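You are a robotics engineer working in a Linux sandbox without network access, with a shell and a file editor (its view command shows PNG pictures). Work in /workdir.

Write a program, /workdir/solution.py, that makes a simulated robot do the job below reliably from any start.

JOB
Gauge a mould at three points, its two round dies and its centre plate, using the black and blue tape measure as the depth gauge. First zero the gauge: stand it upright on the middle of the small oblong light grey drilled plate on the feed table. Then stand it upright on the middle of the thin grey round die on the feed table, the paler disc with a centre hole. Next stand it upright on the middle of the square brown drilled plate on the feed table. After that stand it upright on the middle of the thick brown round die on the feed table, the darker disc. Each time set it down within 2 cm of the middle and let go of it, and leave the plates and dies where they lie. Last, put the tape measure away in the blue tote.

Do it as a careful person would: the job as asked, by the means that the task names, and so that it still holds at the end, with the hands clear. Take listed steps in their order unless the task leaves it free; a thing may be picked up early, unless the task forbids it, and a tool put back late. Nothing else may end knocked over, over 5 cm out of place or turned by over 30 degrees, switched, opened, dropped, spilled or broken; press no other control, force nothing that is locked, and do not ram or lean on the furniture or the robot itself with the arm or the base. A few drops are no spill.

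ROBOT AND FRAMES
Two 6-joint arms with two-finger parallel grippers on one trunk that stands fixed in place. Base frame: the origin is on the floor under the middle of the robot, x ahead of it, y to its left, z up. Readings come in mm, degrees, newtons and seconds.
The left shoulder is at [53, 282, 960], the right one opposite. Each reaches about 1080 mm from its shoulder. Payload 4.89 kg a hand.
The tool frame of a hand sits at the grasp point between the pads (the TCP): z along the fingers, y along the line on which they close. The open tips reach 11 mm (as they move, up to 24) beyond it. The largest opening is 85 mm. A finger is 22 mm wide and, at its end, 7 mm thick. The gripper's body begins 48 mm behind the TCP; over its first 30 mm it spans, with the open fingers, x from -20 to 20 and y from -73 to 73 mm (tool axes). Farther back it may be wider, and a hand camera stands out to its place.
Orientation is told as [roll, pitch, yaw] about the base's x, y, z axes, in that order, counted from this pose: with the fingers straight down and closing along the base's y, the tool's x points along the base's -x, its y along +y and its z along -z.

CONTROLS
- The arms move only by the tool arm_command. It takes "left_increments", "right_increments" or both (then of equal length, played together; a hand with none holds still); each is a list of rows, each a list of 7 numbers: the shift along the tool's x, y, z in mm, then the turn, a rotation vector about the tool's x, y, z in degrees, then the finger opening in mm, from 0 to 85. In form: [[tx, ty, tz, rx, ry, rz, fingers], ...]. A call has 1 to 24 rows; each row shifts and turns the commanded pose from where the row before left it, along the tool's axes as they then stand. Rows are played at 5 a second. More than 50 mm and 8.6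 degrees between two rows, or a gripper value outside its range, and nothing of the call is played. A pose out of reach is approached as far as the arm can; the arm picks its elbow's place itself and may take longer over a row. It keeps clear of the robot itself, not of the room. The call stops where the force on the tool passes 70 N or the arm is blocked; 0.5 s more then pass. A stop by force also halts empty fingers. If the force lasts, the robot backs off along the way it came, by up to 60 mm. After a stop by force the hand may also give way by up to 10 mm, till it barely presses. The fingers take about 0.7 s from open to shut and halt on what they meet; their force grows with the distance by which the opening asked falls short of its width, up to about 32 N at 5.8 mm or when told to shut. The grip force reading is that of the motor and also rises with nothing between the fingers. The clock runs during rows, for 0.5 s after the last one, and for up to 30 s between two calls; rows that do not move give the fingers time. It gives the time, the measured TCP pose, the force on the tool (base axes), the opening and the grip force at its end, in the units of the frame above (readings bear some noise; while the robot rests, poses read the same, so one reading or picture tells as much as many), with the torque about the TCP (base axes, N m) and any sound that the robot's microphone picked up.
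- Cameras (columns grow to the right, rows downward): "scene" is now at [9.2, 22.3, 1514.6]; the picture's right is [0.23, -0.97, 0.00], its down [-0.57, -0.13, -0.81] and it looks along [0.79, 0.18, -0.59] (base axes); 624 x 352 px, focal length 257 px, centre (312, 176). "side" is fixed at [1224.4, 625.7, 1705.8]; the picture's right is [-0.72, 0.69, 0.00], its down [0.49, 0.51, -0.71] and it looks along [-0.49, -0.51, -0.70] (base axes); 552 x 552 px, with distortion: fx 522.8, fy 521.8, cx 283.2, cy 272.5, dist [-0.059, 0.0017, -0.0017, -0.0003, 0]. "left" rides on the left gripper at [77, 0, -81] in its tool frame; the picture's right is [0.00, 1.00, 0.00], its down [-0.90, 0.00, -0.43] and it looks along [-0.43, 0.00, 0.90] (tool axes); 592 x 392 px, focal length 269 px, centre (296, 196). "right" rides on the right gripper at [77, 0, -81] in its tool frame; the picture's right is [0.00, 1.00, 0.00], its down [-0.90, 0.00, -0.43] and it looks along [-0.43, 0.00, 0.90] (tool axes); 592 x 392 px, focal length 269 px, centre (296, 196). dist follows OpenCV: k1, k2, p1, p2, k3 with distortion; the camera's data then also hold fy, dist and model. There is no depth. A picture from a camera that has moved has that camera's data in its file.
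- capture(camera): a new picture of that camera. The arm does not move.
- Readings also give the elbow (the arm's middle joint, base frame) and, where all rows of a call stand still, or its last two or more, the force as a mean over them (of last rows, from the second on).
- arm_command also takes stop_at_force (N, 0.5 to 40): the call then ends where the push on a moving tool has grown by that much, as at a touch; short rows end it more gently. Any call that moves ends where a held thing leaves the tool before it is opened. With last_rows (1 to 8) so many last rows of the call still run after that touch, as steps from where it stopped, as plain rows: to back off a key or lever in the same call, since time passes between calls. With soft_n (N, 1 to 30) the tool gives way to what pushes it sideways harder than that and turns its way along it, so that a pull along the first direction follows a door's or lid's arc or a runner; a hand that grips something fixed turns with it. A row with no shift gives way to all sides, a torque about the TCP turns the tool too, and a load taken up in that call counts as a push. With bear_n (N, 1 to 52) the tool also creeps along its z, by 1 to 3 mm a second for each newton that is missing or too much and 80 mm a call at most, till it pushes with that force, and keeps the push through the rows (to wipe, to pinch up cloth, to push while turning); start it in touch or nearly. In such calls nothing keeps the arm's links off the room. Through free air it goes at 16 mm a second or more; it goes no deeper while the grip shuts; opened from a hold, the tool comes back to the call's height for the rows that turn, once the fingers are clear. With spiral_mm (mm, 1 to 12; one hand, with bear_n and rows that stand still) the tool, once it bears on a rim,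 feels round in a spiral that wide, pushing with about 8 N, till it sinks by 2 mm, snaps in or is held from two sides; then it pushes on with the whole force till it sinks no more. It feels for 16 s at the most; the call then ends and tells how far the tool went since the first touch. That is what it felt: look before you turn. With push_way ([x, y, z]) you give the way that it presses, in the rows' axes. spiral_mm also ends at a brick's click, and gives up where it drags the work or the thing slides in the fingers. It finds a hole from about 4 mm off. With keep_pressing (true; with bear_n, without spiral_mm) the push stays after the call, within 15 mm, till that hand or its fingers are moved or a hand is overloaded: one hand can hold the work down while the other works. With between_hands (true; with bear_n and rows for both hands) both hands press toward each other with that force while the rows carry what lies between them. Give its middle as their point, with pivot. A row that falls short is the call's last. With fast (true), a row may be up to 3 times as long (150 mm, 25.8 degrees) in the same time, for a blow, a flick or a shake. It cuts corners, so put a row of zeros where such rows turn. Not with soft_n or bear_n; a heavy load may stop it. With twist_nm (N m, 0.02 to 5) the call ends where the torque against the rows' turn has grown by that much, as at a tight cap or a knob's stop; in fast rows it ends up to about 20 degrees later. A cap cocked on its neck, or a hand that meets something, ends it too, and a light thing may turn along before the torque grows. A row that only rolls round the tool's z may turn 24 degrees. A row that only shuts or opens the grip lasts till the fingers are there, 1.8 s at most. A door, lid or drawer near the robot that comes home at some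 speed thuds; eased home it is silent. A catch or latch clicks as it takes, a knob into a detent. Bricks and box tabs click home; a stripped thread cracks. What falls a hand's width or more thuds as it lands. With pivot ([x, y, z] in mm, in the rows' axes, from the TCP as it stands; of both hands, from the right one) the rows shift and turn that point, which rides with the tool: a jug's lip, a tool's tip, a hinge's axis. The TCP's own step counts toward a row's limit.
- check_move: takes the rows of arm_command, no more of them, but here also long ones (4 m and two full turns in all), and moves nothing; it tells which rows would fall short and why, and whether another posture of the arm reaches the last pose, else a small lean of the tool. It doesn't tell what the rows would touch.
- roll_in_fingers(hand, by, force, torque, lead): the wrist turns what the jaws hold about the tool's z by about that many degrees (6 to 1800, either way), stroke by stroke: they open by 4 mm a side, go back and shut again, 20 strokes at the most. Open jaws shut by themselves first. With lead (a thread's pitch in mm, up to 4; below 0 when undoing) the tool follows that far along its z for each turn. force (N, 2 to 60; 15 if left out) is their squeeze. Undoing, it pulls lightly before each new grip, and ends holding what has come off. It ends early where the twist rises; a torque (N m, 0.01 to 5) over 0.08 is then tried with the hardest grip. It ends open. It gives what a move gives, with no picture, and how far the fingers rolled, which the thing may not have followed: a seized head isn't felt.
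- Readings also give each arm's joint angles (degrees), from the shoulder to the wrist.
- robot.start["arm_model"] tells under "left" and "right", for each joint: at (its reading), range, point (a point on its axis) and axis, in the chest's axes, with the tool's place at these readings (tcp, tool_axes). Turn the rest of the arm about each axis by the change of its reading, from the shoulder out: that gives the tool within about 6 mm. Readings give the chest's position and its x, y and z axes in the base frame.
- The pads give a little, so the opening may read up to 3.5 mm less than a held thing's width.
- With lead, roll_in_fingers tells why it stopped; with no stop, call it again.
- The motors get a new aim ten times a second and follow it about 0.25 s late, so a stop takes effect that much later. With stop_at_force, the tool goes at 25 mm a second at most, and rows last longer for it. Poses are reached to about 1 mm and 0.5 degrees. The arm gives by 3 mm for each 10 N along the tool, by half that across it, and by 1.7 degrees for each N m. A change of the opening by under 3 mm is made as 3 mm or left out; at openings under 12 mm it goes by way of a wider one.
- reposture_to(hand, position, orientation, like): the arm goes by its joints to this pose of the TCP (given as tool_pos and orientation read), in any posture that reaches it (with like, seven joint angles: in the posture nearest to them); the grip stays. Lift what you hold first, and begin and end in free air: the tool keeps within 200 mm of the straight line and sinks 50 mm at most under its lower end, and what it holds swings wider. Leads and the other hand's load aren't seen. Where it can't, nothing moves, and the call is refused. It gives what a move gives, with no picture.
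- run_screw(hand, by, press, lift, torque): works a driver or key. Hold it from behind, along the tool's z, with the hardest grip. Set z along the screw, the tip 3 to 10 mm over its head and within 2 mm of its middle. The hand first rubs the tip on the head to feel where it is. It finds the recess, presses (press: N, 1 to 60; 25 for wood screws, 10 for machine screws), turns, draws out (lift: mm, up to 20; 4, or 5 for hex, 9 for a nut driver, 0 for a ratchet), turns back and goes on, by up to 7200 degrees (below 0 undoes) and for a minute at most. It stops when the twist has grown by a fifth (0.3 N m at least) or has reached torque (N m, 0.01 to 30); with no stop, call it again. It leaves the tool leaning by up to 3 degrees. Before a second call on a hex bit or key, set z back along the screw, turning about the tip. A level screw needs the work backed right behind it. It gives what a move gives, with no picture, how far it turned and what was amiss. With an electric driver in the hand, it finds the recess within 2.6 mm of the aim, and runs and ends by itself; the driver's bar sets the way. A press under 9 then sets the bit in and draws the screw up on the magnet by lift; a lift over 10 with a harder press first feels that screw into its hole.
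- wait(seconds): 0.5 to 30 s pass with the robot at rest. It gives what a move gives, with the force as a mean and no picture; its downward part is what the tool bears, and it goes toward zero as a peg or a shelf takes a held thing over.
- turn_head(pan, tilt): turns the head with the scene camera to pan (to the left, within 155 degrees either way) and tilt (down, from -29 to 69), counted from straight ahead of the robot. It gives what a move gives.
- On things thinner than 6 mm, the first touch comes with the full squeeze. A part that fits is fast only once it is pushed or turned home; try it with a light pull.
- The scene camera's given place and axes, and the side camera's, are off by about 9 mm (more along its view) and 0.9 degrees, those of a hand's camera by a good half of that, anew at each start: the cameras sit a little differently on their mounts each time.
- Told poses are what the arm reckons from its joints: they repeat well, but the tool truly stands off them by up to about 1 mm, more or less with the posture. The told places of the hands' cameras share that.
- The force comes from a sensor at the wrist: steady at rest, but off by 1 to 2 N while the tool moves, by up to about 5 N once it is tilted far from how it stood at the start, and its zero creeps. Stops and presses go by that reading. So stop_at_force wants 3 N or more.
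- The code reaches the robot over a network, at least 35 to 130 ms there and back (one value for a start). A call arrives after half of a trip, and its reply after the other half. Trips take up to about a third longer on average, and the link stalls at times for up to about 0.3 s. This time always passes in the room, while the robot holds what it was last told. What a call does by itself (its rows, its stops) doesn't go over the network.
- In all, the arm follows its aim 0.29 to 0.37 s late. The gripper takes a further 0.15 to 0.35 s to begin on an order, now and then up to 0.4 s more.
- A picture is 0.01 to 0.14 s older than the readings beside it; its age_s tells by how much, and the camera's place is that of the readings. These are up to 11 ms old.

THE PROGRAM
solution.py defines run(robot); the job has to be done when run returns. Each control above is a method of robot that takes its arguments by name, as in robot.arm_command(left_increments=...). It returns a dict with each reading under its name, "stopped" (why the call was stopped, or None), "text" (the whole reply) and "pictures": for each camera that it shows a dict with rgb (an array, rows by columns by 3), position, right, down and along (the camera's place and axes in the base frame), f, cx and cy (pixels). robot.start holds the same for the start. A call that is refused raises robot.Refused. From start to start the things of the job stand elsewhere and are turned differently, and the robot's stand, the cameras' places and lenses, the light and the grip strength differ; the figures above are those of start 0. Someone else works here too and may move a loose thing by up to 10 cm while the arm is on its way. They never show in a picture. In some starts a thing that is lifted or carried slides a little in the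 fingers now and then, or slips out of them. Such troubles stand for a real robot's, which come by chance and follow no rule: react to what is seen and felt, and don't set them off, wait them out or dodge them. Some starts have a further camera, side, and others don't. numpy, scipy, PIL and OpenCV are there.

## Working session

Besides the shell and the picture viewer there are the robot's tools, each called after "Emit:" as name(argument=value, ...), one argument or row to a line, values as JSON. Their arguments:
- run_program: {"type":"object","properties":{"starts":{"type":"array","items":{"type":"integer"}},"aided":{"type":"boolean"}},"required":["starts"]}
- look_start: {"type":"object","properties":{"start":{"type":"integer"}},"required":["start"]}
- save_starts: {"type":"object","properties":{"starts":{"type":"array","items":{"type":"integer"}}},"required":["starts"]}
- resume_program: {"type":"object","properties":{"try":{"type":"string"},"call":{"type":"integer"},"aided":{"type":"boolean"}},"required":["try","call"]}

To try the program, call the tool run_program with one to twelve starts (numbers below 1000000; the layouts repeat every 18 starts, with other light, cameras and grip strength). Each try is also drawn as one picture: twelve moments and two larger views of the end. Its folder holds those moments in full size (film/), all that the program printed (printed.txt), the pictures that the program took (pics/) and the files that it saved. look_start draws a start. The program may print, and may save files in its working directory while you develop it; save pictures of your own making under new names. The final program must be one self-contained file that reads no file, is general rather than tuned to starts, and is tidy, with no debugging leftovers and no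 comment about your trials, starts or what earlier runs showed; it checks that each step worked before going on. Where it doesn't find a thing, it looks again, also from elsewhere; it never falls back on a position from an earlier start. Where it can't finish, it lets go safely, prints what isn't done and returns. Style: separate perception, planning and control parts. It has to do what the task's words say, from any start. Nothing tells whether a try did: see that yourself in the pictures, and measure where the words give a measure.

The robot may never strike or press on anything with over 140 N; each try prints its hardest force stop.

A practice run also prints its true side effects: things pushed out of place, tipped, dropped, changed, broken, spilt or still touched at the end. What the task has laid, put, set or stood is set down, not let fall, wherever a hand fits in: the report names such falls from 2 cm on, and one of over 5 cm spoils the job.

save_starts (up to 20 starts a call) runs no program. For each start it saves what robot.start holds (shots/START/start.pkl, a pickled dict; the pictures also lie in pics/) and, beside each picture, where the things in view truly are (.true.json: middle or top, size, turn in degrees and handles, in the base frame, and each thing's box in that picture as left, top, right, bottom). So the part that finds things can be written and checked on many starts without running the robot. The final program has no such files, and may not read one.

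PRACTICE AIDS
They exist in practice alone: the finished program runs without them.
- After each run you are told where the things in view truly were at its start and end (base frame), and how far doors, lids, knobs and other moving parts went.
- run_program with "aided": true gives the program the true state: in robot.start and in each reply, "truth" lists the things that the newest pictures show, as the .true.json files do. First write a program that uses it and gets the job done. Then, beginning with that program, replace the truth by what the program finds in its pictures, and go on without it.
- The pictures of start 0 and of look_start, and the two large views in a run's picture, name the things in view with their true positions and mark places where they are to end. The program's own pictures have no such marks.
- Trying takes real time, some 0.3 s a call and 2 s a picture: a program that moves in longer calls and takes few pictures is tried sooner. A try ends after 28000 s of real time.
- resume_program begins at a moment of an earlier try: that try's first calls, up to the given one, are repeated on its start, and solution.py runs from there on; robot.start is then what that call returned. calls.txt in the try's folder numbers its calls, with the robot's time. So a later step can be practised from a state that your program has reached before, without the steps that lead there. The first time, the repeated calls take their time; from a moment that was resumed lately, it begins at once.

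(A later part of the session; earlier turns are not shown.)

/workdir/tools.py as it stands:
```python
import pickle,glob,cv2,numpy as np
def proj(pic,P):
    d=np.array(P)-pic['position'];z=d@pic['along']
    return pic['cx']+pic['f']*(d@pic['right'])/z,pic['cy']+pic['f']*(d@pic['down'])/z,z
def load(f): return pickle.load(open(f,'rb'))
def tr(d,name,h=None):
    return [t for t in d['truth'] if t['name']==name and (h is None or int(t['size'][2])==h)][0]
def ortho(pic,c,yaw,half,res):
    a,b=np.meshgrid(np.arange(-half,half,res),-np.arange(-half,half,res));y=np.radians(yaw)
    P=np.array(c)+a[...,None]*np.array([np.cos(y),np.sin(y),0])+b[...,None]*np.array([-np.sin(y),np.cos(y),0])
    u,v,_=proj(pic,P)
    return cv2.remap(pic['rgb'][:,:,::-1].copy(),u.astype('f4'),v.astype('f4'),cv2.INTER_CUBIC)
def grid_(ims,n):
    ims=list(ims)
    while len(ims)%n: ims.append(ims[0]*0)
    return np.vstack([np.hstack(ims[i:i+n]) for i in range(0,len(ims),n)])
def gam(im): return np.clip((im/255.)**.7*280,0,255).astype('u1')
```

View /workdir/viz/b.png

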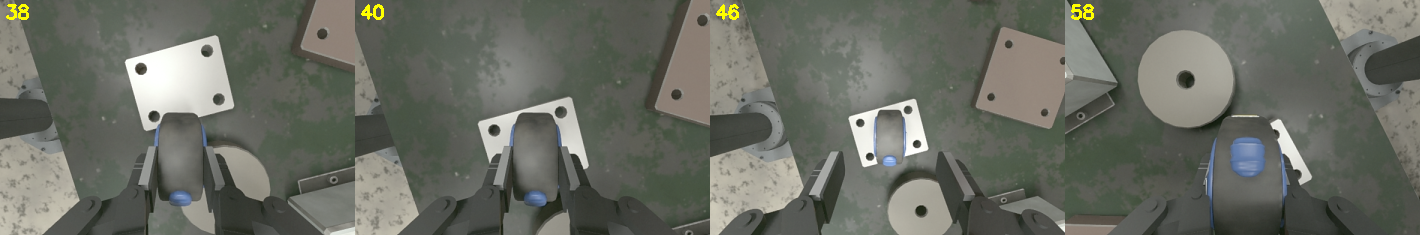

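View /workdir/runs/017_start15098/film.png

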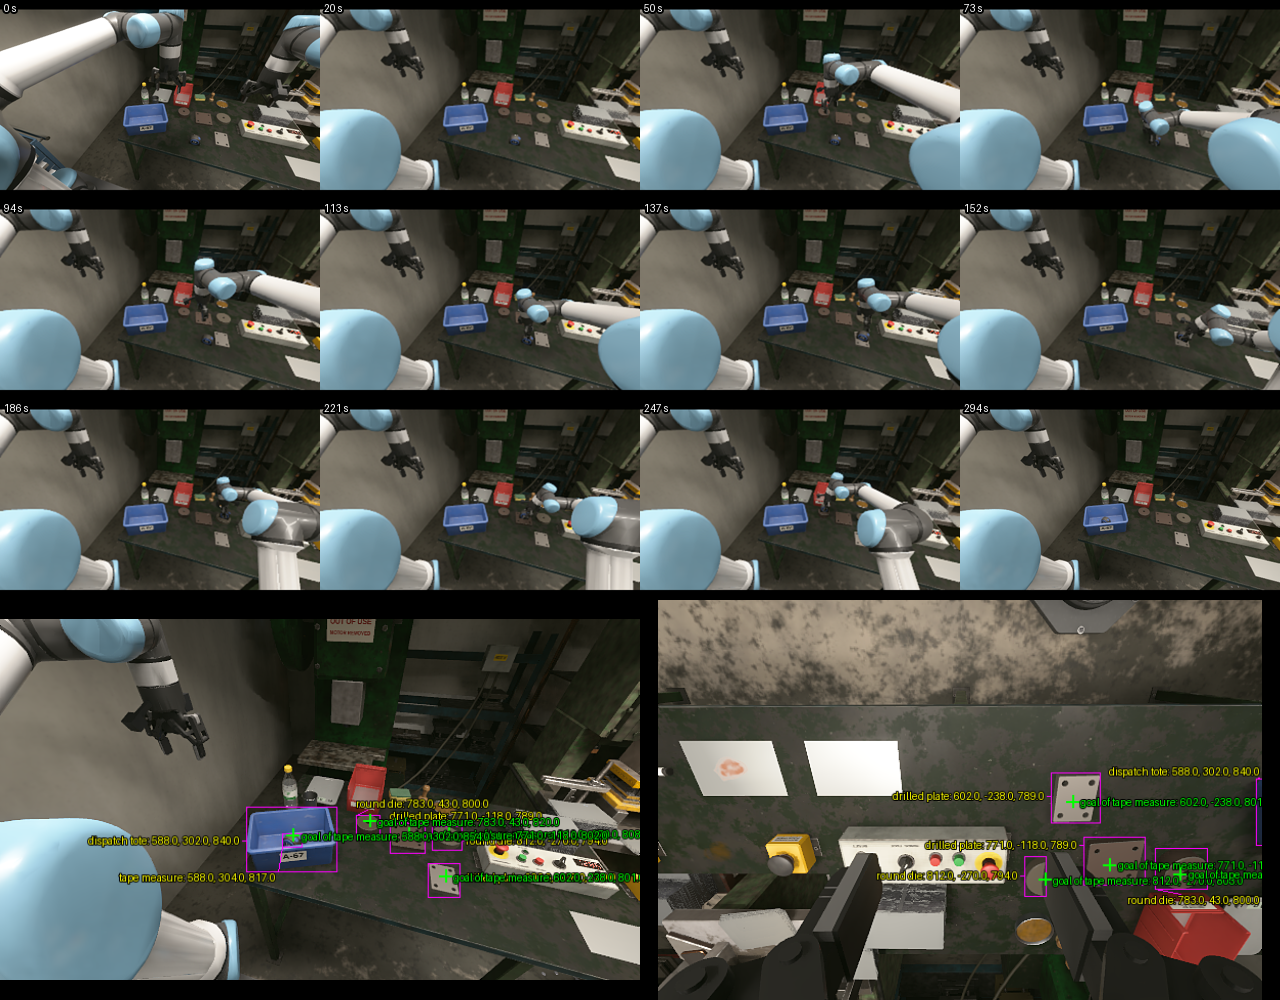

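Emit:
run_program(
  starts=[204517,318842,427731,550964,663209,771480,885553,912346,137795,249018,360627,481139],
)

```text
start 204517: the program ran to its end; ended at 225 s after 105 calls; force stops 0; side effects: none; picture: runs/018_start204517/film.png
truly, at the start (base frame, mm): tape measure middle [847.0, 47.0, 813.0], turned -90.0 degrees; drilled plate middle [697.0, -107.0, 789.0], turned -120.0 degrees; round die middle [890.0, -230.0, 794.0], turned -90.0 degrees; drilled plate middle [918.0, -89.0, 789.0], turned -12.0 degrees; round die middle [907.0, 156.0, 800.0], turned 109.0 degrees; dispatch tote middle [696.0, 364.0, 840.0], turned -91.0 degrees
truly, at the end (base frame, mm): tape measure middle [719.0, 365.0, 817.0], turned -135.0 degrees; drilled plate middle [697.0, -107.0, 789.0], turned -120.0 degrees; round die middle [890.0, -230.0, 794.0], turned -90.0 degrees; drilled plate middle [918.0, -89.0, 789.0], turned -12.0 degrees; round die middle [907.0, 156.0, 800.0], turned 109.0 degrees; dispatch tote middle [696.0, 364.0, 840.0], turned -91.0 degrees
truly, parts that move: emergency stop knob slides from 0 (shut) to 8 (open) mm: 0 at the start, 0 to 0 on the way, 0 at the end; start button slides from 0 (shut) to 5 (open) mm: -0 at the start, -0 to -0 on the way, -0 at the end; stop button slides from 0 (shut) to 5 (open) mm: -0 at the start, -0 to -0 on the way, -0 at the end; bench scale tare button slides from 0 (shut) to 2 (open) mm: -0 at the start, -0 to -0 on the way, -0 at the end; mode selector turns from 0 (shut) to 60 (open) degrees: 0 at the start, 0 to 0 on the way, 0 at the end; counter reset button slides from 0 (shut) to 5 (open) mm: -0 at the start, -0 to -0 on the way, -0 at the end
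Done: light grey plate.
Done: thin grey die.
Done: square brown plate.
Done: thick brown die.
Done: blue tote.

start 318842: the program ran to its end; ended at 242 s after 108 calls; force stops 0; side effects: none; picture: runs/018_start318842/film.png
truly, at the start (base frame, mm): tape measure middle [751.0, 26.0, 813.0], turned -90.0 degrees; drilled plate middle [644.0, -189.0, 789.0], turned -88.0 degrees; round die middle [787.0, -258.0, 794.0], turned -160.0 degrees; drilled plate middle [890.0, -90.0, 789.0], turned -90.0 degrees; round die middle [904.0, 92.0, 800.0], turned 97.0 degrees; dispatch tote middle [679.0, 388.0, 840.0], turned -7.0 degrees
truly, at the end (base frame, mm): tape measure middle [678.0, 366.0, 817.0], turned -60.0 degrees; drilled plate middle [644.0, -189.0, 789.0], turned -88.0 degrees; round die middle [787.0, -258.0, 794.0], turned -160.0 degrees; drilled plate middle [890.0, -90.0, 789.0], turned -90.0 degrees; round die middle [904.0, 92.0, 800.0], turned 97.0 degrees; dispatch tote middle [679.0, 388.0, 840.0], turned -7.0 degrees
truly, parts that move: emergency stop knob slides from 0 (shut) to 8 (open) mm: 0 at the start, 0 to 0 on the way, 0 at the end; start button slides from 0 (shut) to 5 (open) mm: -0 at the start, -0 to -0 on the way, -0 at the end; stop button slides from 0 (shut) to 5 (open) mm: -0 at the start, -0 to -0 on the way, -0 at the end; bench scale tare button slides from 0 (shut) to 2 (open) mm: -0 at the start, -0 to -0 on the way, -0 at the end; mode selector turns from 0 (shut) to 60 (open) degrees: 0 at the start, 0 to 0 on the way, 0 at the end
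Done: light grey plate.
Done: thin grey die.
Done: square brown plate.
Done: thick brown die.
Done: blue tote.

start 427731: the program ran to its end; ended at 236 s after 107 calls; force stops 0; side effects: none; picture: runs/018_start427731/film.png
truly, at the start (base frame, mm): tape measure middle [729.0, 68.0, 813.0], turned -90.0 degrees; drilled plate middle [730.0, -110.0, 789.0], turned -90.0 degrees; round die middle [747.0, -239.0, 794.0], turned 92.0 degrees; drilled plate middle [952.0, -85.0, 789.0], turned -121.0 degrees; round die middle [926.0, 95.0, 800.0], turned 96.0 degrees; dispatch tote middle [739.0, 382.0, 840.0], turned 90.0 degrees
truly, at the end (base frame, mm): tape measure middle [764.0, 386.0, 817.0], turned -135.0 degrees; drilled plate middle [730.0, -110.0, 789.0], turned -90.0 degrees; round die middle [747.0, -239.0, 794.0], turned 92.0 degrees; drilled plate middle [952.0, -85.0, 789.0], turned -121.0 degrees; round die middle [926.0, 95.0, 800.0], turned 96.0 degrees; dispatch tote middle [739.0, 382.0, 840.0], turned 90.0 degrees
truly, parts that move: emergency stop knob slides from 0 (shut) to 8 (open) mm: 0 at the start, 0 to 0 on the way, 0 at the end; start button slides from 0 (shut) to 5 (open) mm: -0 at the start, -0 to -0 on the way, -0 at the end; stop button slides from 0 (shut) to 5 (open) mm: -0 at the start, -0 to -0 on the way, -0 at the end; mode selector turns from 0 (shut) to 60 (open) degrees: 0 at the start, 0 to 0 on the way, 0 at the end; bench scale tare button slides from 0 (shut) to 2 (open) mm: -0 at the start, -0 to -0 on the way, -0 at the end
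Done: light grey plate.
Done: thin grey die.
Done: square brown plate.
Done: thick brown die.
Done: blue tote.

start 550964: the program ran to its end; ended at 237 s after 105 calls; force stops 0; side effects: none; picture: runs/018_start550964/film.png
truly, at the start (base frame, mm): tape measure middle [733.0, -100.0, 813.0], turned -90.0 degrees; drilled plate middle [675.0, -254.0, 789.0], turned -133.0 degrees; round die middle [917.0, -275.0, 794.0], turned 95.0 degrees; drilled plate middle [840.0, -140.0, 789.0], turned -90.0 degrees; round die middle [777.0, 26.0, 800.0], turned -75.0 degrees; dispatch tote middle [688.0, 286.0, 840.0], turned 37.0 degrees
truly, at the end (base frame, mm): tape measure middle [702.0, 267.0, 817.0], turned -60.0 degrees; drilled plate middle [675.0, -254.0, 789.0], turned -133.0 degrees; round die middle [917.0, -275.0, 794.0], turned 95.0 degrees; drilled plate middle [840.0, -140.0, 789.0], turned -90.0 degrees; round die middle [777.0, 26.0, 800.0], turned -75.0 degrees; dispatch tote middle [688.0, 286.0, 840.0], turned 37.0 degrees
truly, parts that move: bench scale tare button slides from 0 (shut) to 2 (open) mm: -0 at the start, -0 to -0 on the way, -0 at the end; emergency stop knob slides from 0 (shut) to 8 (open) mm: 0 at the start, 0 to 0 on the way, 0 at the end; start button slides from 0 (shut) to 5 (open) mm: -0 at the start, -0 to -0 on the way, -0 at the end; stop button slides from 0 (shut) to 5 (open) mm: -0 at the start, -0 to -0 on the way, -0 at the end; mode selector turns from 0 (shut) to 60 (open) degrees: 0 at the start, 0 to 0 on the way, 0 at the end; counter reset button slides from 0 (shut) to 5 (open) mm: -0 at the start, -0 to -0 on the way, -0 at the end
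Done: light grey plate.
Done: thin grey die.
Done: square brown plate.
Done: thick brown die.
Done: blue tote.

start 663209: the program ran to its end; ended at 271 s after 122 calls; force stops 0; side effects: none; picture: runs/018_start663209/film.png
truly, at the start (base frame, mm): tape measure middle [496.0, -68.0, 813.0], turned -90.0 degrees; drilled plate middle [454.0, -237.0, 789.0], turned -40.0 degrees; round die middle [738.0, -306.0, 794.0], turned -175.0 degrees; drilled plate middle [640.0, -140.0, 789.0], turned -90.0 degrees; round die middle [684.0, 40.0, 800.0], turned 43.0 degrees; dispatch tote middle [443.0, 243.0, 840.0], turned 70.0 degrees; emergency stop knob middle [635.0, -420.0, 869.0], slid to 0.0 (shut 0.0, open 8.0); start button middle [620.0, -485.0, 852.0], slid to -0.0 (shut 0.0, open 5.0); stop button middle [620.0, -535.0, 852.0], slid to -0.0 (shut 0.0, open 5.0); mode selector middle [630.0, -600.0, 854.0], turned to 0.0 degrees (shut 0.0, open 60.0); lid middle [730.0, 405.0, 990.0], turned -90.0 degrees
truly, at the end (base frame, mm): tape measure middle [421.0, 253.0, 817.0], turned -60.0 degrees; drilled plate middle [454.0, -237.0, 789.0], turned -40.0 degrees; round die middle [738.0, -306.0, 794.0], turned -175.0 degrees; drilled plate middle [640.0, -140.0, 789.0], turned -90.0 degrees; round die middle [684.0, 40.0, 800.0], turned 43.0 degrees; dispatch tote middle [443.0, 243.0, 840.0], turned 70.0 degrees; lid middle [730.0, 405.0, 990.0], turned -90.0 degrees; emergency stop knob middle [635.0, -420.0, 869.0], slid to 0.0 (shut 0.0, open 8.0); start button middle [620.0, -485.0, 852.0], slid to -0.0 (shut 0.0, open 5.0); stop button middle [620.0, -535.0, 852.0], slid to -0.0 (shut 0.0, open 5.0)
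truly, parts that move: emergency stop knob slides from 0 (shut) to 8 (open) mm: 0 at the start, 0 to 0 on the way, 0 at the end; start button slides from 0 (shut) to 5 (open) mm: -0 at the start, -0 to -0 on the way, -0 at the end; stop button slides from 0 (shut) to 5 (open) mm: -0 at the start, -0 to -0 on the way, -0 at the end; mode selector turns from 0 (shut) to 60 (open) degrees: 0 at the start, 0 to 0 on the way, 0 at the end; bench scale tare button slides from 0 (shut) to 2 (open) mm: -0 at the start, -0 to -0 on the way, -0 at the end
Done: light grey plate.
On the way to the thin grey die: the tape measure slipped out of the fingers.
Done: thin grey die.
Done: square brown plate.
Done: thick brown die.
Done: blue tote.

start 771480: the program ran to its end; ended at 264 s after 122 calls; force stops 0; side effects: none; picture: runs/018_start771480/film.png
truly, at the start (base frame, mm): tape measure middle [771.0, -66.0, 813.0], turned -90.0 degrees; drilled plate middle [697.0, -165.0, 789.0], turned 82.0 degrees; round die middle [951.0, -242.0, 794.0], turned -102.0 degrees; drilled plate middle [940.0, -90.0, 789.0], turned -90.0 degrees; round die middle [797.0, 106.0, 800.0], turned 124.0 degrees; dispatch tote middle [812.0, 374.0, 840.0], turned 64.0 degrees
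truly, at the end (base frame, mm): tape measure middle [792.0, 386.0, 817.0], turned -60.0 degrees; drilled plate middle [697.0, -165.0, 789.0], turned 82.0 degrees; round die middle [951.0, -242.0, 794.0], turned -102.0 degrees; drilled plate middle [940.0, -90.0, 789.0], turned -90.0 degrees; round die middle [797.0, 106.0, 800.0], turned 124.0 degrees; dispatch tote middle [812.0, 374.0, 840.0], turned 64.0 degrees
truly, parts that move: emergency stop knob slides from 0 (shut) to 8 (open) mm: 0 at the start, 0 to 0 on the way, 0 at the end; start button slides from 0 (shut) to 5 (open) mm: -0 at the start, -0 to -0 on the way, -0 at the end; stop button slides from 0 (shut) to 5 (open) mm: -0 at the start, -0 to -0 on the way, -0 at the end; mode selector turns from 0 (shut) to 60 (open) degrees: 0 at the start, 0 to 0 on the way, 0 at the end; bench scale tare button slides from 0 (shut) to 2 (open) mm: -0 at the start, -0 to -0 on the way, -0 at the end
Done: light grey plate.
Done: thin grey die.
Done: square brown plate.
Done: thick brown die.
On the way to the blue tote: the tape measure slipped out of the fingers.
Done: blue tote.

start 885553: the program ran to its end; ended at 230 s after 105 calls; force stops 0; side effects: none; picture: runs/018_start885553/film.png
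truly, at the start (base frame, mm): tape measure middle [684.0, 15.0, 813.0], turned -90.0 degrees; drilled plate middle [669.0, -135.0, 789.0], turned -54.0 degrees; round die middle [888.0, -215.0, 795.0], turned -44.0 degrees; drilled plate middle [890.0, -40.0, 789.0], turned -90.0 degrees; round die middle [946.0, 114.0, 800.0], turned 27.0 degrees; dispatch tote middle [745.0, 367.0, 840.0], turned -1.0 degrees
truly, at the end (base frame, mm): tape measure middle [747.0, 345.0, 817.0], turned -45.0 degrees; drilled plate middle [669.0, -135.0, 789.0], turned -54.0 degrees; round die middle [888.0, -215.0, 795.0], turned -44.0 degrees; drilled plate middle [890.0, -40.0, 789.0], turned -90.0 degrees; round die middle [946.0, 114.0, 800.0], turned 27.0 degrees; dispatch tote middle [745.0, 367.0, 840.0], turned -1.0 degrees
truly, parts that move: emergency stop knob slides from 0 (shut) to 8 (open) mm: 0 at the start, 0 to 0 on the way, 0 at the end; start button slides from 0 (shut) to 5 (open) mm: -0 at the start, -0 to -0 on the way, -0 at the end; stop button slides from 0 (shut) to 5 (open) mm: -0 at the start, -0 to -0 on the way, -0 at the end; mode selector turns from 0 (shut) to 60 (open) degrees: 0 at the start, 0 to 0 on the way, 0 at the end; counter reset button slides from 0 (shut) to 5 (open) mm: -0 at the start, -0 to -0 on the way, -0 at the end; bench scale tare button slides from 0 (shut) to 2 (open) mm: -0 at the start, -0 to -0 on the way, -0 at the end
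Done: light grey plate.
Done: thin grey die.
Done: square brown plate.
Done: thick brown die.
Done: blue tote.

start 912346: the program ran to its end; ended at 215 s after 102 calls; force stops 0; side effects: none; picture: runs/018_start912346/film.png
truly, at the start (base frame, mm): tape measure middle [584.0, -77.0, 813.0], turned -90.0 degrees; drilled plate middle [656.0, -189.0, 789.0], turned -76.0 degrees; round die middle [850.0, -310.0, 794.0], turned 67.0 degrees; drilled plate middle [840.0, -140.0, 789.0], turned -90.0 degrees; round die middle [788.0, 70.0, 800.0], turned -14.0 degrees; dispatch tote middle [649.0, 286.0, 840.0], turned 13.0 degrees
truly, at the end (base frame, mm): tape measure middle [644.0, 308.0, 817.0], turned -105.0 degrees; drilled plate middle [656.0, -189.0, 789.0], turned -76.0 degrees; round die middle [850.0, -310.0, 794.0], turned 67.0 degrees; drilled plate middle [840.0, -140.0, 789.0], turned -90.0 degrees; round die middle [788.0, 70.0, 800.0], turned -14.0 degrees; dispatch tote middle [649.0, 286.0, 840.0], turned 13.0 degrees
truly, parts that move: bench scale tare button slides from 0 (shut) to 2 (open) mm: -0 at the start, -0 to -0 on the way, -0 at the end; emergency stop knob slides from 0 (shut) to 8 (open) mm: 0 at the start, 0 to 0 on the way, 0 at the end; start button slides from 0 (shut) to 5 (open) mm: -0 at the start, -0 to -0 on the way, -0 at the end; stop button slides from 0 (shut) to 5 (open) mm: -0 at the start, -0 to -0 on the way, -0 at the end; mode selector turns from 0 (shut) to 60 (open) degrees: 0 at the start, 0 to 0 on the way, 0 at the end
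Done: light grey plate.
Done: thin grey die.
Done: square brown plate.
Done: thick brown die.
Done: blue tote.

start 137795: the program ran to its end; ended at 320 s after 150 calls; force stops 0; side effects: none; picture: runs/018_start137795/film.png
truly, at the start (base frame, mm): tape measure middle [734.0, -64.0, 813.0], turned -90.0 degrees; drilled plate middle [603.0, -207.0, 789.0], turned 177.0 degrees; round die middle [856.0, -309.0, 794.0], turned -20.0 degrees; drilled plate middle [840.0, -140.0, 789.0], turned -90.0 degrees; round die middle [843.0, 19.0, 800.0], turned -114.0 degrees; dispatch tote middle [726.0, 208.0, 840.0], turned -178.0 degrees; emergency stop knob middle [835.0, -420.0, 869.0], slid to 0.0 (shut 0.0, open 8.0); start button middle [820.0, -485.0, 852.0], slid to -0.0 (shut 0.0, open 5.0)
truly, at the end (base frame, mm): tape measure middle [725.0, 231.0, 817.0], turned -105.0 degrees; drilled plate middle [603.0, -207.0, 789.0], turned 177.0 degrees; round die middle [856.0, -309.0, 794.0], turned -20.0 degrees; drilled plate middle [840.0, -140.0, 789.0], turned -90.0 degrees; round die middle [843.0, 19.0, 800.0], turned -114.0 degrees; dispatch tote middle [726.0, 208.0, 840.0], turned -178.0 degrees
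truly, parts that move: emergency stop knob slides from 0 (shut) to 8 (open) mm: 0 at the start, 0 to 0 on the way, 0 at the end; start button slides from 0 (shut) to 5 (open) mm: -0 at the start, -0 to -0 on the way, -0 at the end; bench scale tare button slides from 0 (shut) to 2 (open) mm: -0 at the start, -0 to -0 on the way, -0 at the end; stop button slides from 0 (shut) to 5 (open) mm: -0 at the start, -0 to -0 on the way, -0 at the end; mode selector turns from 0 (shut) to 60 (open) degrees: 0 at the start, 0 to 0 on the way, 0 at the end
Done: light grey plate.
Done: thin grey die.
Done: square brown plate.
On the way to the thick brown die: the tape measure slipped out of the fingers.
Done: thick brown die.
Done: blue tote.

start 249018: the program ran to its end; ended at 244 s after 111 calls; force stops 0; side effects: none; picture: runs/018_start249018/film.png
truly, at the start (base frame, mm): tape measure middle [625.0, 100.0, 813.0], turned -90.0 degrees; drilled plate middle [577.0, -130.0, 789.0], turned -132.0 degrees; round die middle [834.0, -201.0, 794.0], turned 138.0 degrees; drilled plate middle [840.0, -40.0, 789.0], turned -90.0 degrees; round die middle [831.0, 117.0, 800.0], turned -175.0 degrees; dispatch tote middle [675.0, 387.0, 840.0], turned 74.0 degrees; emergency stop knob middle [835.0, -320.0, 869.0], slid to 0.0 (shut 0.0, open 8.0); start button middle [820.0, -385.0, 852.0], slid to -0.0 (shut 0.0, open 5.0)
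truly, at the end (base frame, mm): tape measure middle [690.0, 427.0, 817.0], turned -60.0 degrees; drilled plate middle [577.0, -130.0, 789.0], turned -132.0 degrees; round die middle [834.0, -201.0, 794.0], turned 138.0 degrees; drilled plate middle [840.0, -40.0, 789.0], turned -90.0 degrees; round die middle [831.0, 117.0, 800.0], turned -175.0 degrees; dispatch tote middle [675.0, 387.0, 840.0], turned 74.0 degrees
truly, parts that move: emergency stop knob slides from 0 (shut) to 8 (open) mm: 0 at the start, 0 to 0 on the way, 0 at the end; start button slides from 0 (shut) to 5 (open) mm: -0 at the start, -0 to -0 on the way, -0 at the end; bench scale tare button slides from 0 (shut) to 2 (open) mm: -0 at the start, -0 to -0 on the way, -0 at the end; stop button slides from 0 (shut) to 5 (open) mm: -0 at the start, -0 to -0 on the way, -0 at the end; mode selector turns from 0 (shut) to 60 (open) degrees: 0 at the start, 0 to 0 on the way, 0 at the end; counter reset button slides from 0 (shut) to 5 (open) mm: -0 at the start, -0 to -0 on the way, -0 at the end
Done: light grey plate.
Done: thin grey die.
Done: square brown plate.
Done: thick brown die.
Done: blue tote.

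start 360627: the program ran to its end; ended at 235 s after 105 calls; force stops 0; side effects: none; picture: runs/018_start360627/film.png
truly, at the start (base frame, mm): tape measure middle [729.0, 68.0, 813.0], turned -90.0 degrees; drilled plate middle [730.0, -110.0, 789.0], turned -90.0 degrees; round die middle [747.0, -239.0, 794.0], turned 92.0 degrees; drilled plate middle [952.0, -85.0, 789.0], turned -121.0 degrees; round die middle [926.0, 95.0, 800.0], turned 96.0 degrees; dispatch tote middle [739.0, 382.0, 840.0], turned 90.0 degrees
truly, at the end (base frame, mm): tape measure middle [764.0, 387.0, 817.0], turned -135.0 degrees; drilled plate middle [730.0, -110.0, 789.0], turned -90.0 degrees; round die middle [747.0, -239.0, 794.0], turned 91.0 degrees; drilled plate middle [952.0, -85.0, 789.0], turned -121.0 degrees; round die middle [926.0, 95.0, 800.0], turned 96.0 degrees; dispatch tote middle [739.0, 382.0, 840.0], turned 90.0 degrees
truly, parts that move: emergency stop knob slides from 0 (shut) to 8 (open) mm: 0 at the start, 0 to 0 on the way, 0 at the end; start button slides from 0 (shut) to 5 (open) mm: -0 at the start, -0 to -0 on the way, -0 at the end; stop button slides from 0 (shut) to 5 (open) mm: -0 at the start, -0 to -0 on the way, -0 at the end; mode selector turns from 0 (shut) to 60 (open) degrees: 0 at the start, 0 to 0 on the way, 0 at the end; bench scale tare button slides from 0 (shut) to 2 (open) mm: -0 at the start, -0 to -0 on the way, -0 at the end
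Done: light grey plate.
Done: thin grey die.
Done: square brown plate.
Done: thick brown die.
Done: blue tote.

start 481139: the program ran to its end; ended at 237 s after 110 calls; force stops 0; side effects: none; picture: runs/018_start481139/film.png
truly, at the start (base frame, mm): tape measure middle [496.0, -68.0, 813.0], turned -90.0 degrees; drilled plate middle [454.0, -237.0, 789.0], turned -40.0 degrees; round die middle [738.0, -306.0, 794.0], turned -175.0 degrees; drilled plate middle [640.0, -140.0, 789.0], turned -90.0 degrees; round die middle [684.0, 40.0, 800.0], turned 43.0 degrees; dispatch tote middle [443.0, 243.0, 840.0], turned 70.0 degrees; lid middle [730.0, 405.0, 990.0], turned -90.0 degrees; steel cup middle [725.0, 310.0, 825.0], turned -90.0 degrees; emergency stop knob middle [635.0, -420.0, 869.0], slid to 0.0 (shut 0.0, open 8.0); water bottle middle [730.0, 405.0, 886.0], turned -90.0 degrees; start button middle [620.0, -485.0, 852.0], slid to -0.0 (shut 0.0, open 5.0); bench scale tare button middle [804.0, 235.0, 799.0], slid to -0.0 (shut 0.0, open 2.0)
truly, at the end (base frame, mm): tape measure middle [421.0, 252.0, 817.0], turned -60.0 degrees; drilled plate middle [454.0, -237.0, 789.0], turned -40.0 degrees; round die middle [738.0, -306.0, 794.0], turned -175.0 degrees; drilled plate middle [640.0, -140.0, 789.0], turned -90.0 degrees; round die middle [684.0, 40.0, 800.0], turned 43.0 degrees; dispatch tote middle [443.0, 243.0, 840.0], turned 70.0 degrees; lid middle [730.0, 405.0, 990.0], turned -90.0 degrees; emergency stop knob middle [635.0, -420.0, 869.0], slid to 0.0 (shut 0.0, open 8.0); start button middle [620.0, -485.0, 852.0], slid to -0.0 (shut 0.0, open 5.0)
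truly, parts that move: emergency stop knob slides from 0 (shut) to 8 (open) mm: 0 at the start, 0 to 0 on the way, 0 at the end; start button slides from 0 (shut) to 5 (open) mm: -0 at the start, -0 to -0 on the way, -0 at the end; bench scale tare button slides from 0 (shut) to 2 (open) mm: -0 at the start, -0 to -0 on the way, -0 at the end; stop button slides from 0 (shut) to 5 (open) mm: -0 at the start, -0 to -0 on the way, -0 at the end; mode selector turns from 0 (shut) to 60 (open) degrees: 0 at the start, 0 to 0 on the way, 0 at the end
Done: light grey plate.
Done: thin grey die.
Done: square brown plate.
Done: thick brown die.
Done: blue tote.
```

```bash
cd /workdir && md5sum solution.py final.py && OMP_NUM_THREADS=1 python vf.py $(cd runs; ls -d 018_*)
```

```text
538b62496e4937cfd69ec49836bdce99  solution.py
538b62496e4937cfd69ec49836bdce99  final.py
204517 light p048 0.6 | thin p068 1.6 | square p087 1.1 | thick p105 2.9
137795 light p050 0.5 | thin p071 1.7 | square p090 0.5 | thick p161 0.9
249018 light p047 4.6 | thin p070 2.6 | square p089 2.2 | thick p107 2.0
318842 light p051 1.2 | thin p072 2.5 | square p092 1.9 | thick p113 2.4
360627 light p047 1.9 | thin p068 0.9 | square p088 2.5 | thick p105 0.9
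427731 light p047 1.2 | thin p068 0.2 | square p088 0.6 | thick p105 1.6
550964 light p050 1.2 | thin p069 1.2 | square p088 0.9 | thick p106 1.3
481139 light p050 1.6 | thin p071 0.7 | square p091 0.8 | thick p108 1.6
663209 light p050 1.2 | thin p093 2.0 | square p112 0.6 | thick p130 0.2
771480 light p050 1.6 | thin p071 1.2 | square p089 1.3 | thick p107 1.4
885553 light p047 0.9 | thin p068 1.7 | square p087 0.4 | thick p108 3.8
912346 light p047 0.7 | thin p070 1.7 | square p089 1.2 | thick p107 0.8
```

View /workdir/viz/a.png

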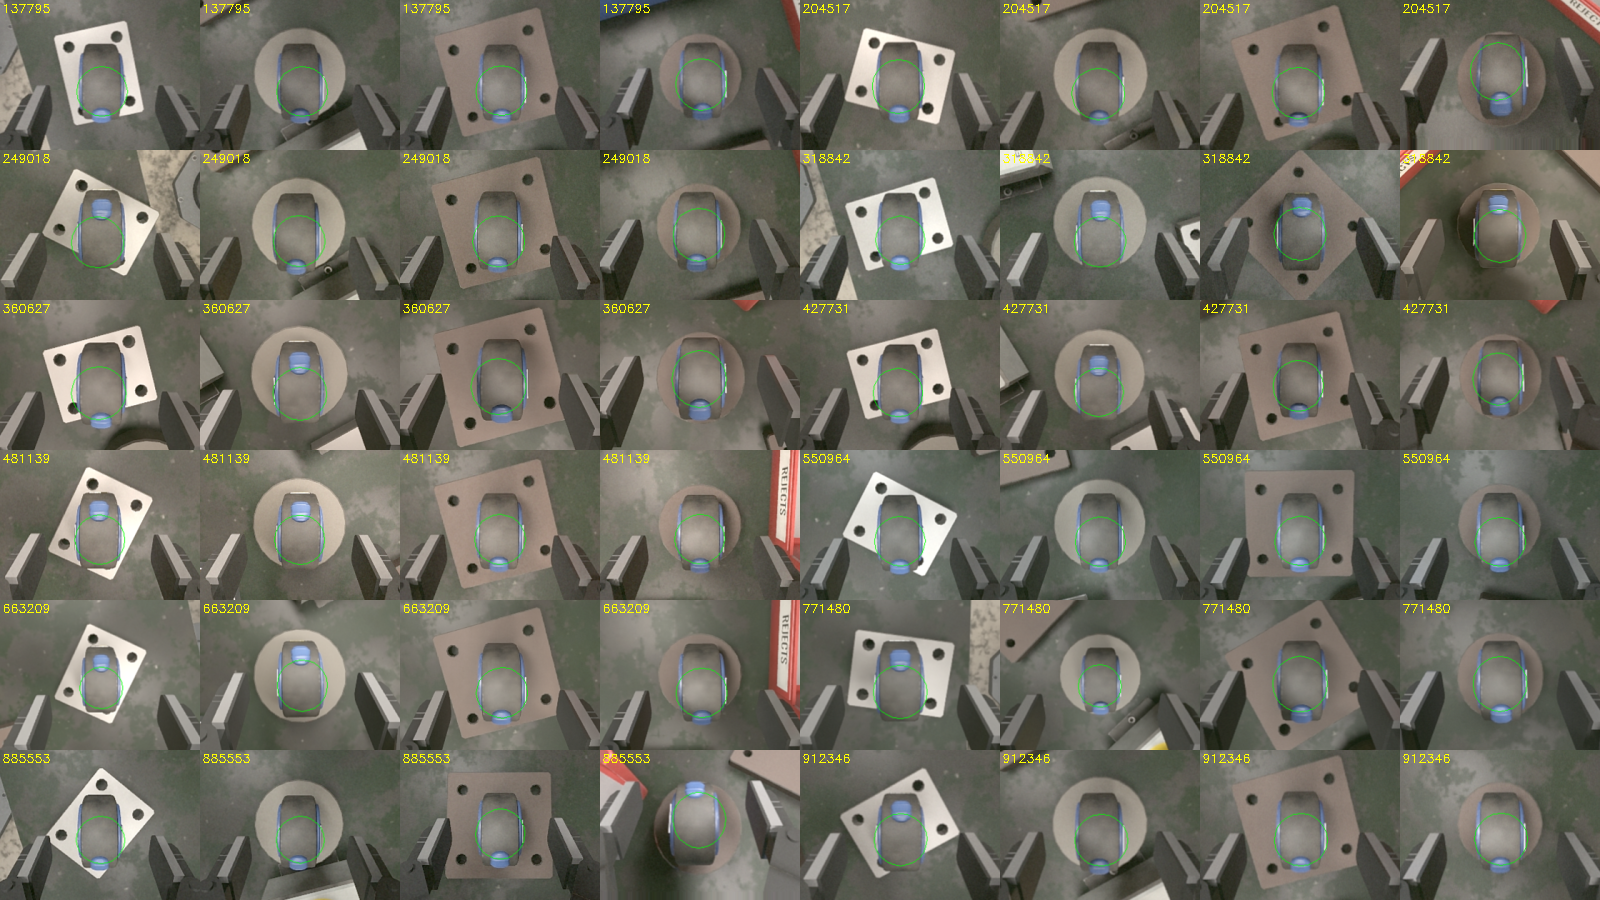

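```bash
cd /workdir && cat vf.py | head -80; ls runs | grep 018; for d in runs/018_*; do echo "== $d"; cat $d/printed.txt | tail -15; done
```

```text
"""Check set-downs of unaided runs from their saved pictures against the true places."""
from tp import *
from tools import grid_,gam
import re,warnings;warnings.simplefilter('ignore')
from multiprocessing import Pool
CAM=Rotation.from_matrix(np.array([[0,1,0],[-.9,0,-.43],[-.43,0,.9]]).T).as_matrix()
def one(run):
    run='runs/'+run;start=int(run.split('start')[1]);true,_=layout(start%18);w=World();vs=[]
    for f in sorted(glob.glob(run+'/pics/*.json')):
        n,side=f.split('/')[-1][:-5].split('_')
        if n=='000':continue
        p=json.load(open(f));p['rgb']=cv2.imread(f[:-4]+'png')[:,:,::-1]
        A=np.column_stack([p['right'],p['down'],p['along']])@CAM.T;tcp=np.array(p['position'])-A@CAMERA_PLACE
        v=View(p,side,w.mounts[side],tcp,A,85 if len(vs)<6 else 66);v.rgb,v.n,v.tcp,v.A=p['rgb'],n,tcp,A;vs.append(v)
    w.survey(vs[:6]);[v.refresh() for v in vs];out=[];ims=[]
    for k in GAUGE_POINTS:
        best=None
        for v in vs[6:]:
            c=np.append(true.things[k].centre,w.table+k.height+33.5)
            if apart(v.tcp,c)>110 or not 60<v.tcp[2]-c[2]<130: continue
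            under=np.append(v.tcp[:2],c[2]);P=[Patch(v,under,w.backdrop(v))];y=bearing(v.A[:,1])
            t=max((fit_tape(P,Tape(under,about_z(y+d)),SLIDING) for d in (90,-90,0,180)),key=lambda t:tape_match(P,t))
            if tape_match(P,t)>.8:
                s=find_thing(v,k,w.table,v.silhouette(t.to_world(TAPE_HULL),2),Thing(k,t.centre[:2],true.things[k].yaw))
                moved=s and apart(s.thing.centre,c)>12
                d=apart(t.centre,s.thing.centre if moved else c)
                if not best or (d<20 and best[0]>=20) or (best[0]>=20 and d<best[0]): best=(d,v,t,np.append(s.thing.centre,c[2]) if moved else c,moved)
        if not best: out.append(k.name.split()[0]+' ???');ims.append(np.zeros((150,200,3),'u1'));continue
        d,v,t,c,moved=best;out.append('%s p%s %.1f%s'%(k.name.split()[0],v.n,d,' (moved)'*bool(moved)))
        im=gam(v.rgb[:,:,::-1]).copy()
        cv2.polylines(im,[v.project(c+np.column_stack([20*ring(24),np.full(24,33.5)])).round().astype('i4')],1,(0,255,0),1)
        u=v.project(c-33.5*UP);im=cv2.resize(cv2.getRectSubPix(im,(280,210),tuple(map(float,u))),(200,150),interpolation=cv2.INTER_AREA)
        cv2.putText(im,str(start),(2,12),0,.4,(0,255,255),1);ims.append(im)
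    print(start,' | '.join(out),flush=True);return ims
if __name__=='__main__':
    ims=sum(Pool(2).map(one,sys.argv[1:],1),[]);cv2.imwrite('viz/a.png',grid_(ims,8))
018_start137795
018_start204517
018_start249018
018_start318842
018_start360627
018_start427731
018_start481139
018_start550964
018_start663209
018_start771480
018_start885553
018_start912346
== runs/018_start137795
Done: light grey plate.
Done: thin grey die.
Done: square brown plate.
On the way to the thick brown die: the tape measure slipped out of the fingers.
Done: thick brown die.
Done: blue tote.
== runs/018_start204517
Done: light grey plate.
Done: thin grey die.
Done: square brown plate.
Done: thick brown die.
Done: blue tote.
== runs/018_start249018
Done: light grey plate.
Done: thin grey die.
Done: square brown plate.
Done: thick brown die.
Done: blue tote.
== runs/018_start318842
Done: light grey plate.
Done: thin grey die.
Done: square brown plate.
Done: thick brown die.
Done: blue tote.
== runs/018_start360627
Done: light grey plate.
Done: thin grey die.
Done: square brown plate.
Done: thick brown die.
Done: blue tote.
== runs/018_start427731
Done: light grey plate.
Done: thin grey die.
Done: square brown plate.
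Done: thick brown die.
Done: blue tote.
== runs/018_start481139
Done: light grey plate.
Done: thin grey die.
Done: square brown plate.
Done: thick brown die.
Done: blue tote.
== runs/018_start550964
Done: light grey plate.
Done: thin grey die.
Done: square brown plate.
Done: thick brown die.
Done: blue tote.
== runs/018_start663209
Done: light grey plate.
On the way to the thin grey die: the tape measure slipped out of the fingers.
Done: thin grey die.
Done: square brown plate.
Done: thick brown die.
Done: blue tote.
== runs/018_start771480
Done: light grey plate.
Done: thin grey die.
Done: square brown plate.
Done: thick brown die.
On the way to the blue tote: the tape measure slipped out of the fingers.
Done: blue tote.
== runs/018_start885553
Done: light grey plate.
Done: thin grey die.
Done: square brown plate.
Done: thick brown die.
Done: blue tote.
== runs/018_start912346
Done: light grey plate.
Done: thin grey die.
Done: square brown plate.
Done: thick brown die.
Done: blue tote.
```

```bash
cd /workdir && cat pv.py; ls runs/018_start137795; ls runs/018_start137795/pics | grep png | tr '\n' ' '; echo; sed -n 70,155p runs/018_start137795/calls.txt | cut -c1-170
```

```text
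from tools import *
import sys
ims=[]
for n in sys.argv[2:]:
    f=glob.glob(f'runs/{sys.argv[1]}/pics/{int(n):03d}_*.png')[0];im=cv2.resize(gam(cv2.imread(f)),None,fx=.6,fy=.6,interpolation=cv2.INTER_AREA)
    cv2.putText(im,n,(5,18),0,.6,(0,255,255),2);ims.append(im)
cv2.imwrite('viz/b.png',grid_(ims,min(4,len(ims))))
calls.txt
film
film.png
pics
printed.txt
solution.py
000_left.png 000_right.png 000_scene.png 000_side.png 005_left.png 007_left.png 010_left.png 015_right.png 018_right.png 020_right.png 023_right.png 026_right.png 028_right.png 032_right.png 041_right.png 043_right.png 050_right.png 053_right.png 061_right.png 064_right.png 071_right.png 075_right.png 082_right.png 084_right.png 090_right.png 094_right.png 101_right.png 108_right.png 110_right.png 113_right.png 115_right.png 119_right.png 126_right.png 128_right.png 134_right.png 137_right.png 139_right.png 143_right.png 145_right.png 148_right.png 154_right.png 157_right.png 161_right.png 163_right.png 170_right.png 177_right.png 180_right.png 
70 157.5 s arm_command
71 157.5 s capture
72 159.7 s arm_command
73 161.1 s arm_command
74 161.1 s capture
75 162.8 s arm_command
76 166.5 s arm_command
77 168.2 s arm_command
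78 170.6 s arm_command
79 172.9 s arm_command
80 173.0 s capture
81 175.0 s arm_command
82 176.7 s arm_command
83 178.7 s arm_command
84 180.6 s arm_command
85 184.5 s arm_command
86 184.6 s capture
87 186.6 s arm_command
88 186.6 s capture
89 191.6 s arm_command
90 191.7 s capture
91 195.9 s arm_command
92 195.9 s capture
93 206.1 s arm_command
94 211.6 s arm_command
95 211.7 s capture
96 213.6 s arm_command
97 217.4 s arm_command
98 219.1 s arm_command
99 221.2 s arm_command
100 223.8 s arm_command
101 223.8 s capture
102 226.5 s arm_command
103 226.6 s capture
104 228.5 s arm_command
105 229.9 s arm_command
106 231.4 s arm_command
107 233.6 s arm_command
108 233.6 s capture
109 235.4 s arm_command
110 239.9 s arm_command
111 240.0 s capture
112 241.9 s arm_command
113 241.9 s capture
114 245.7 s arm_command
115 249.2 s arm_command
116 249.3 s capture
117 252.3 s arm_command
118 252.3 s capture
119 259.8 s arm_command
120 259.8 s capture
121 261.3 s arm_command
122 265.2 s arm_command
123 267.0 s arm_command
124 269.1 s arm_command
125 271.5 s arm_command
126 271.5 s capture
127 273.9 s arm_command
128 273.9 s capture
129 278.4 s arm_command
130 280.0 s arm_command
131 282.1 s arm_command
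132 282.2 s capture
133 284.6 s arm_command
134 284.7 s capture
135 286.1 s arm_command
136 290.1 s arm_command
137 291.6 s arm_command
138 293.8 s arm_command
139 298.5 s arm_command
140 298.6 s capture
141 301.2 s arm_command
142 305.0 s arm_command
143 306.4 s arm_command
144 308.0 s arm_command
145 310.1 s arm_command
146 310.2 s capture
147 312.5 s arm_command
148 315.2 s arm_command
149 315.3 s capture
150 320.4 s arm_command
```

```bash
cd /workdir && python pv.py 018_start137795 94 101 108 110 113 115 119 126 128 134 137 139 143 145 148 154 157 161 163 170 177 180
```

```text
(no output)
```

View /workdir/viz/b.png

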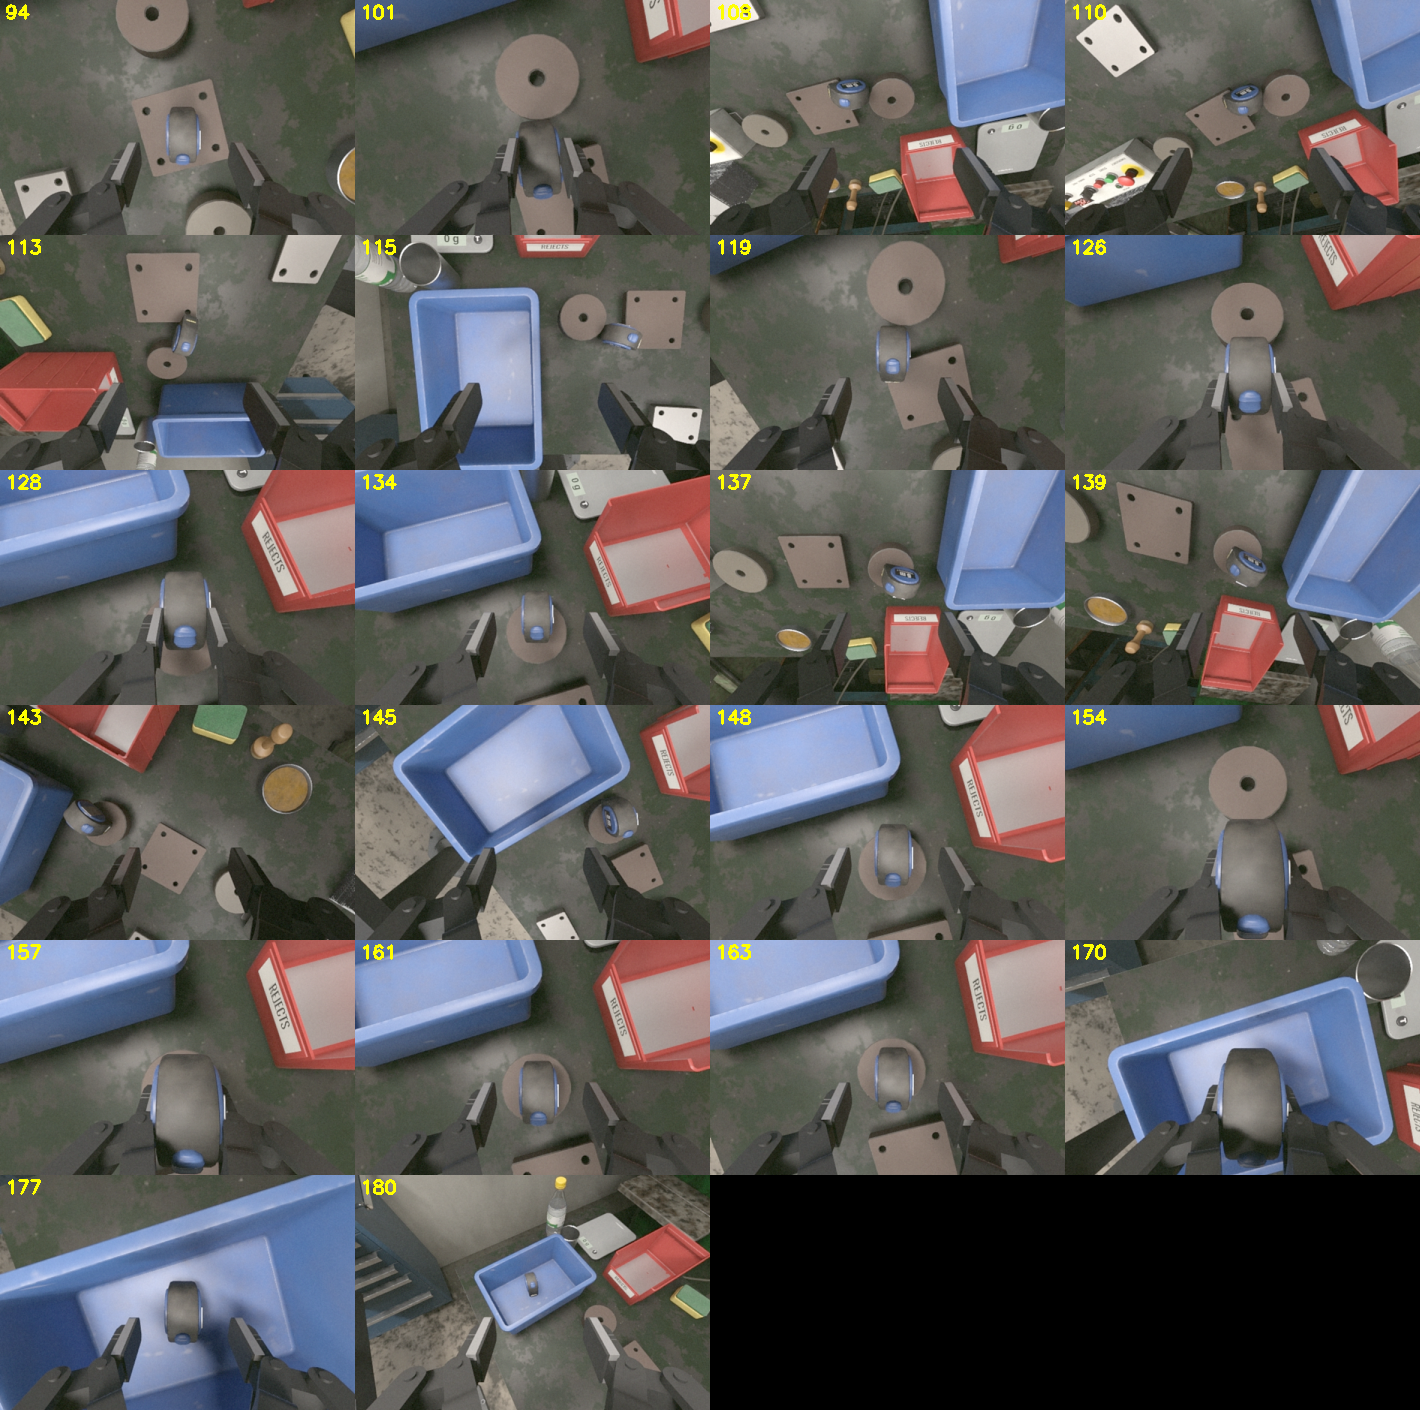

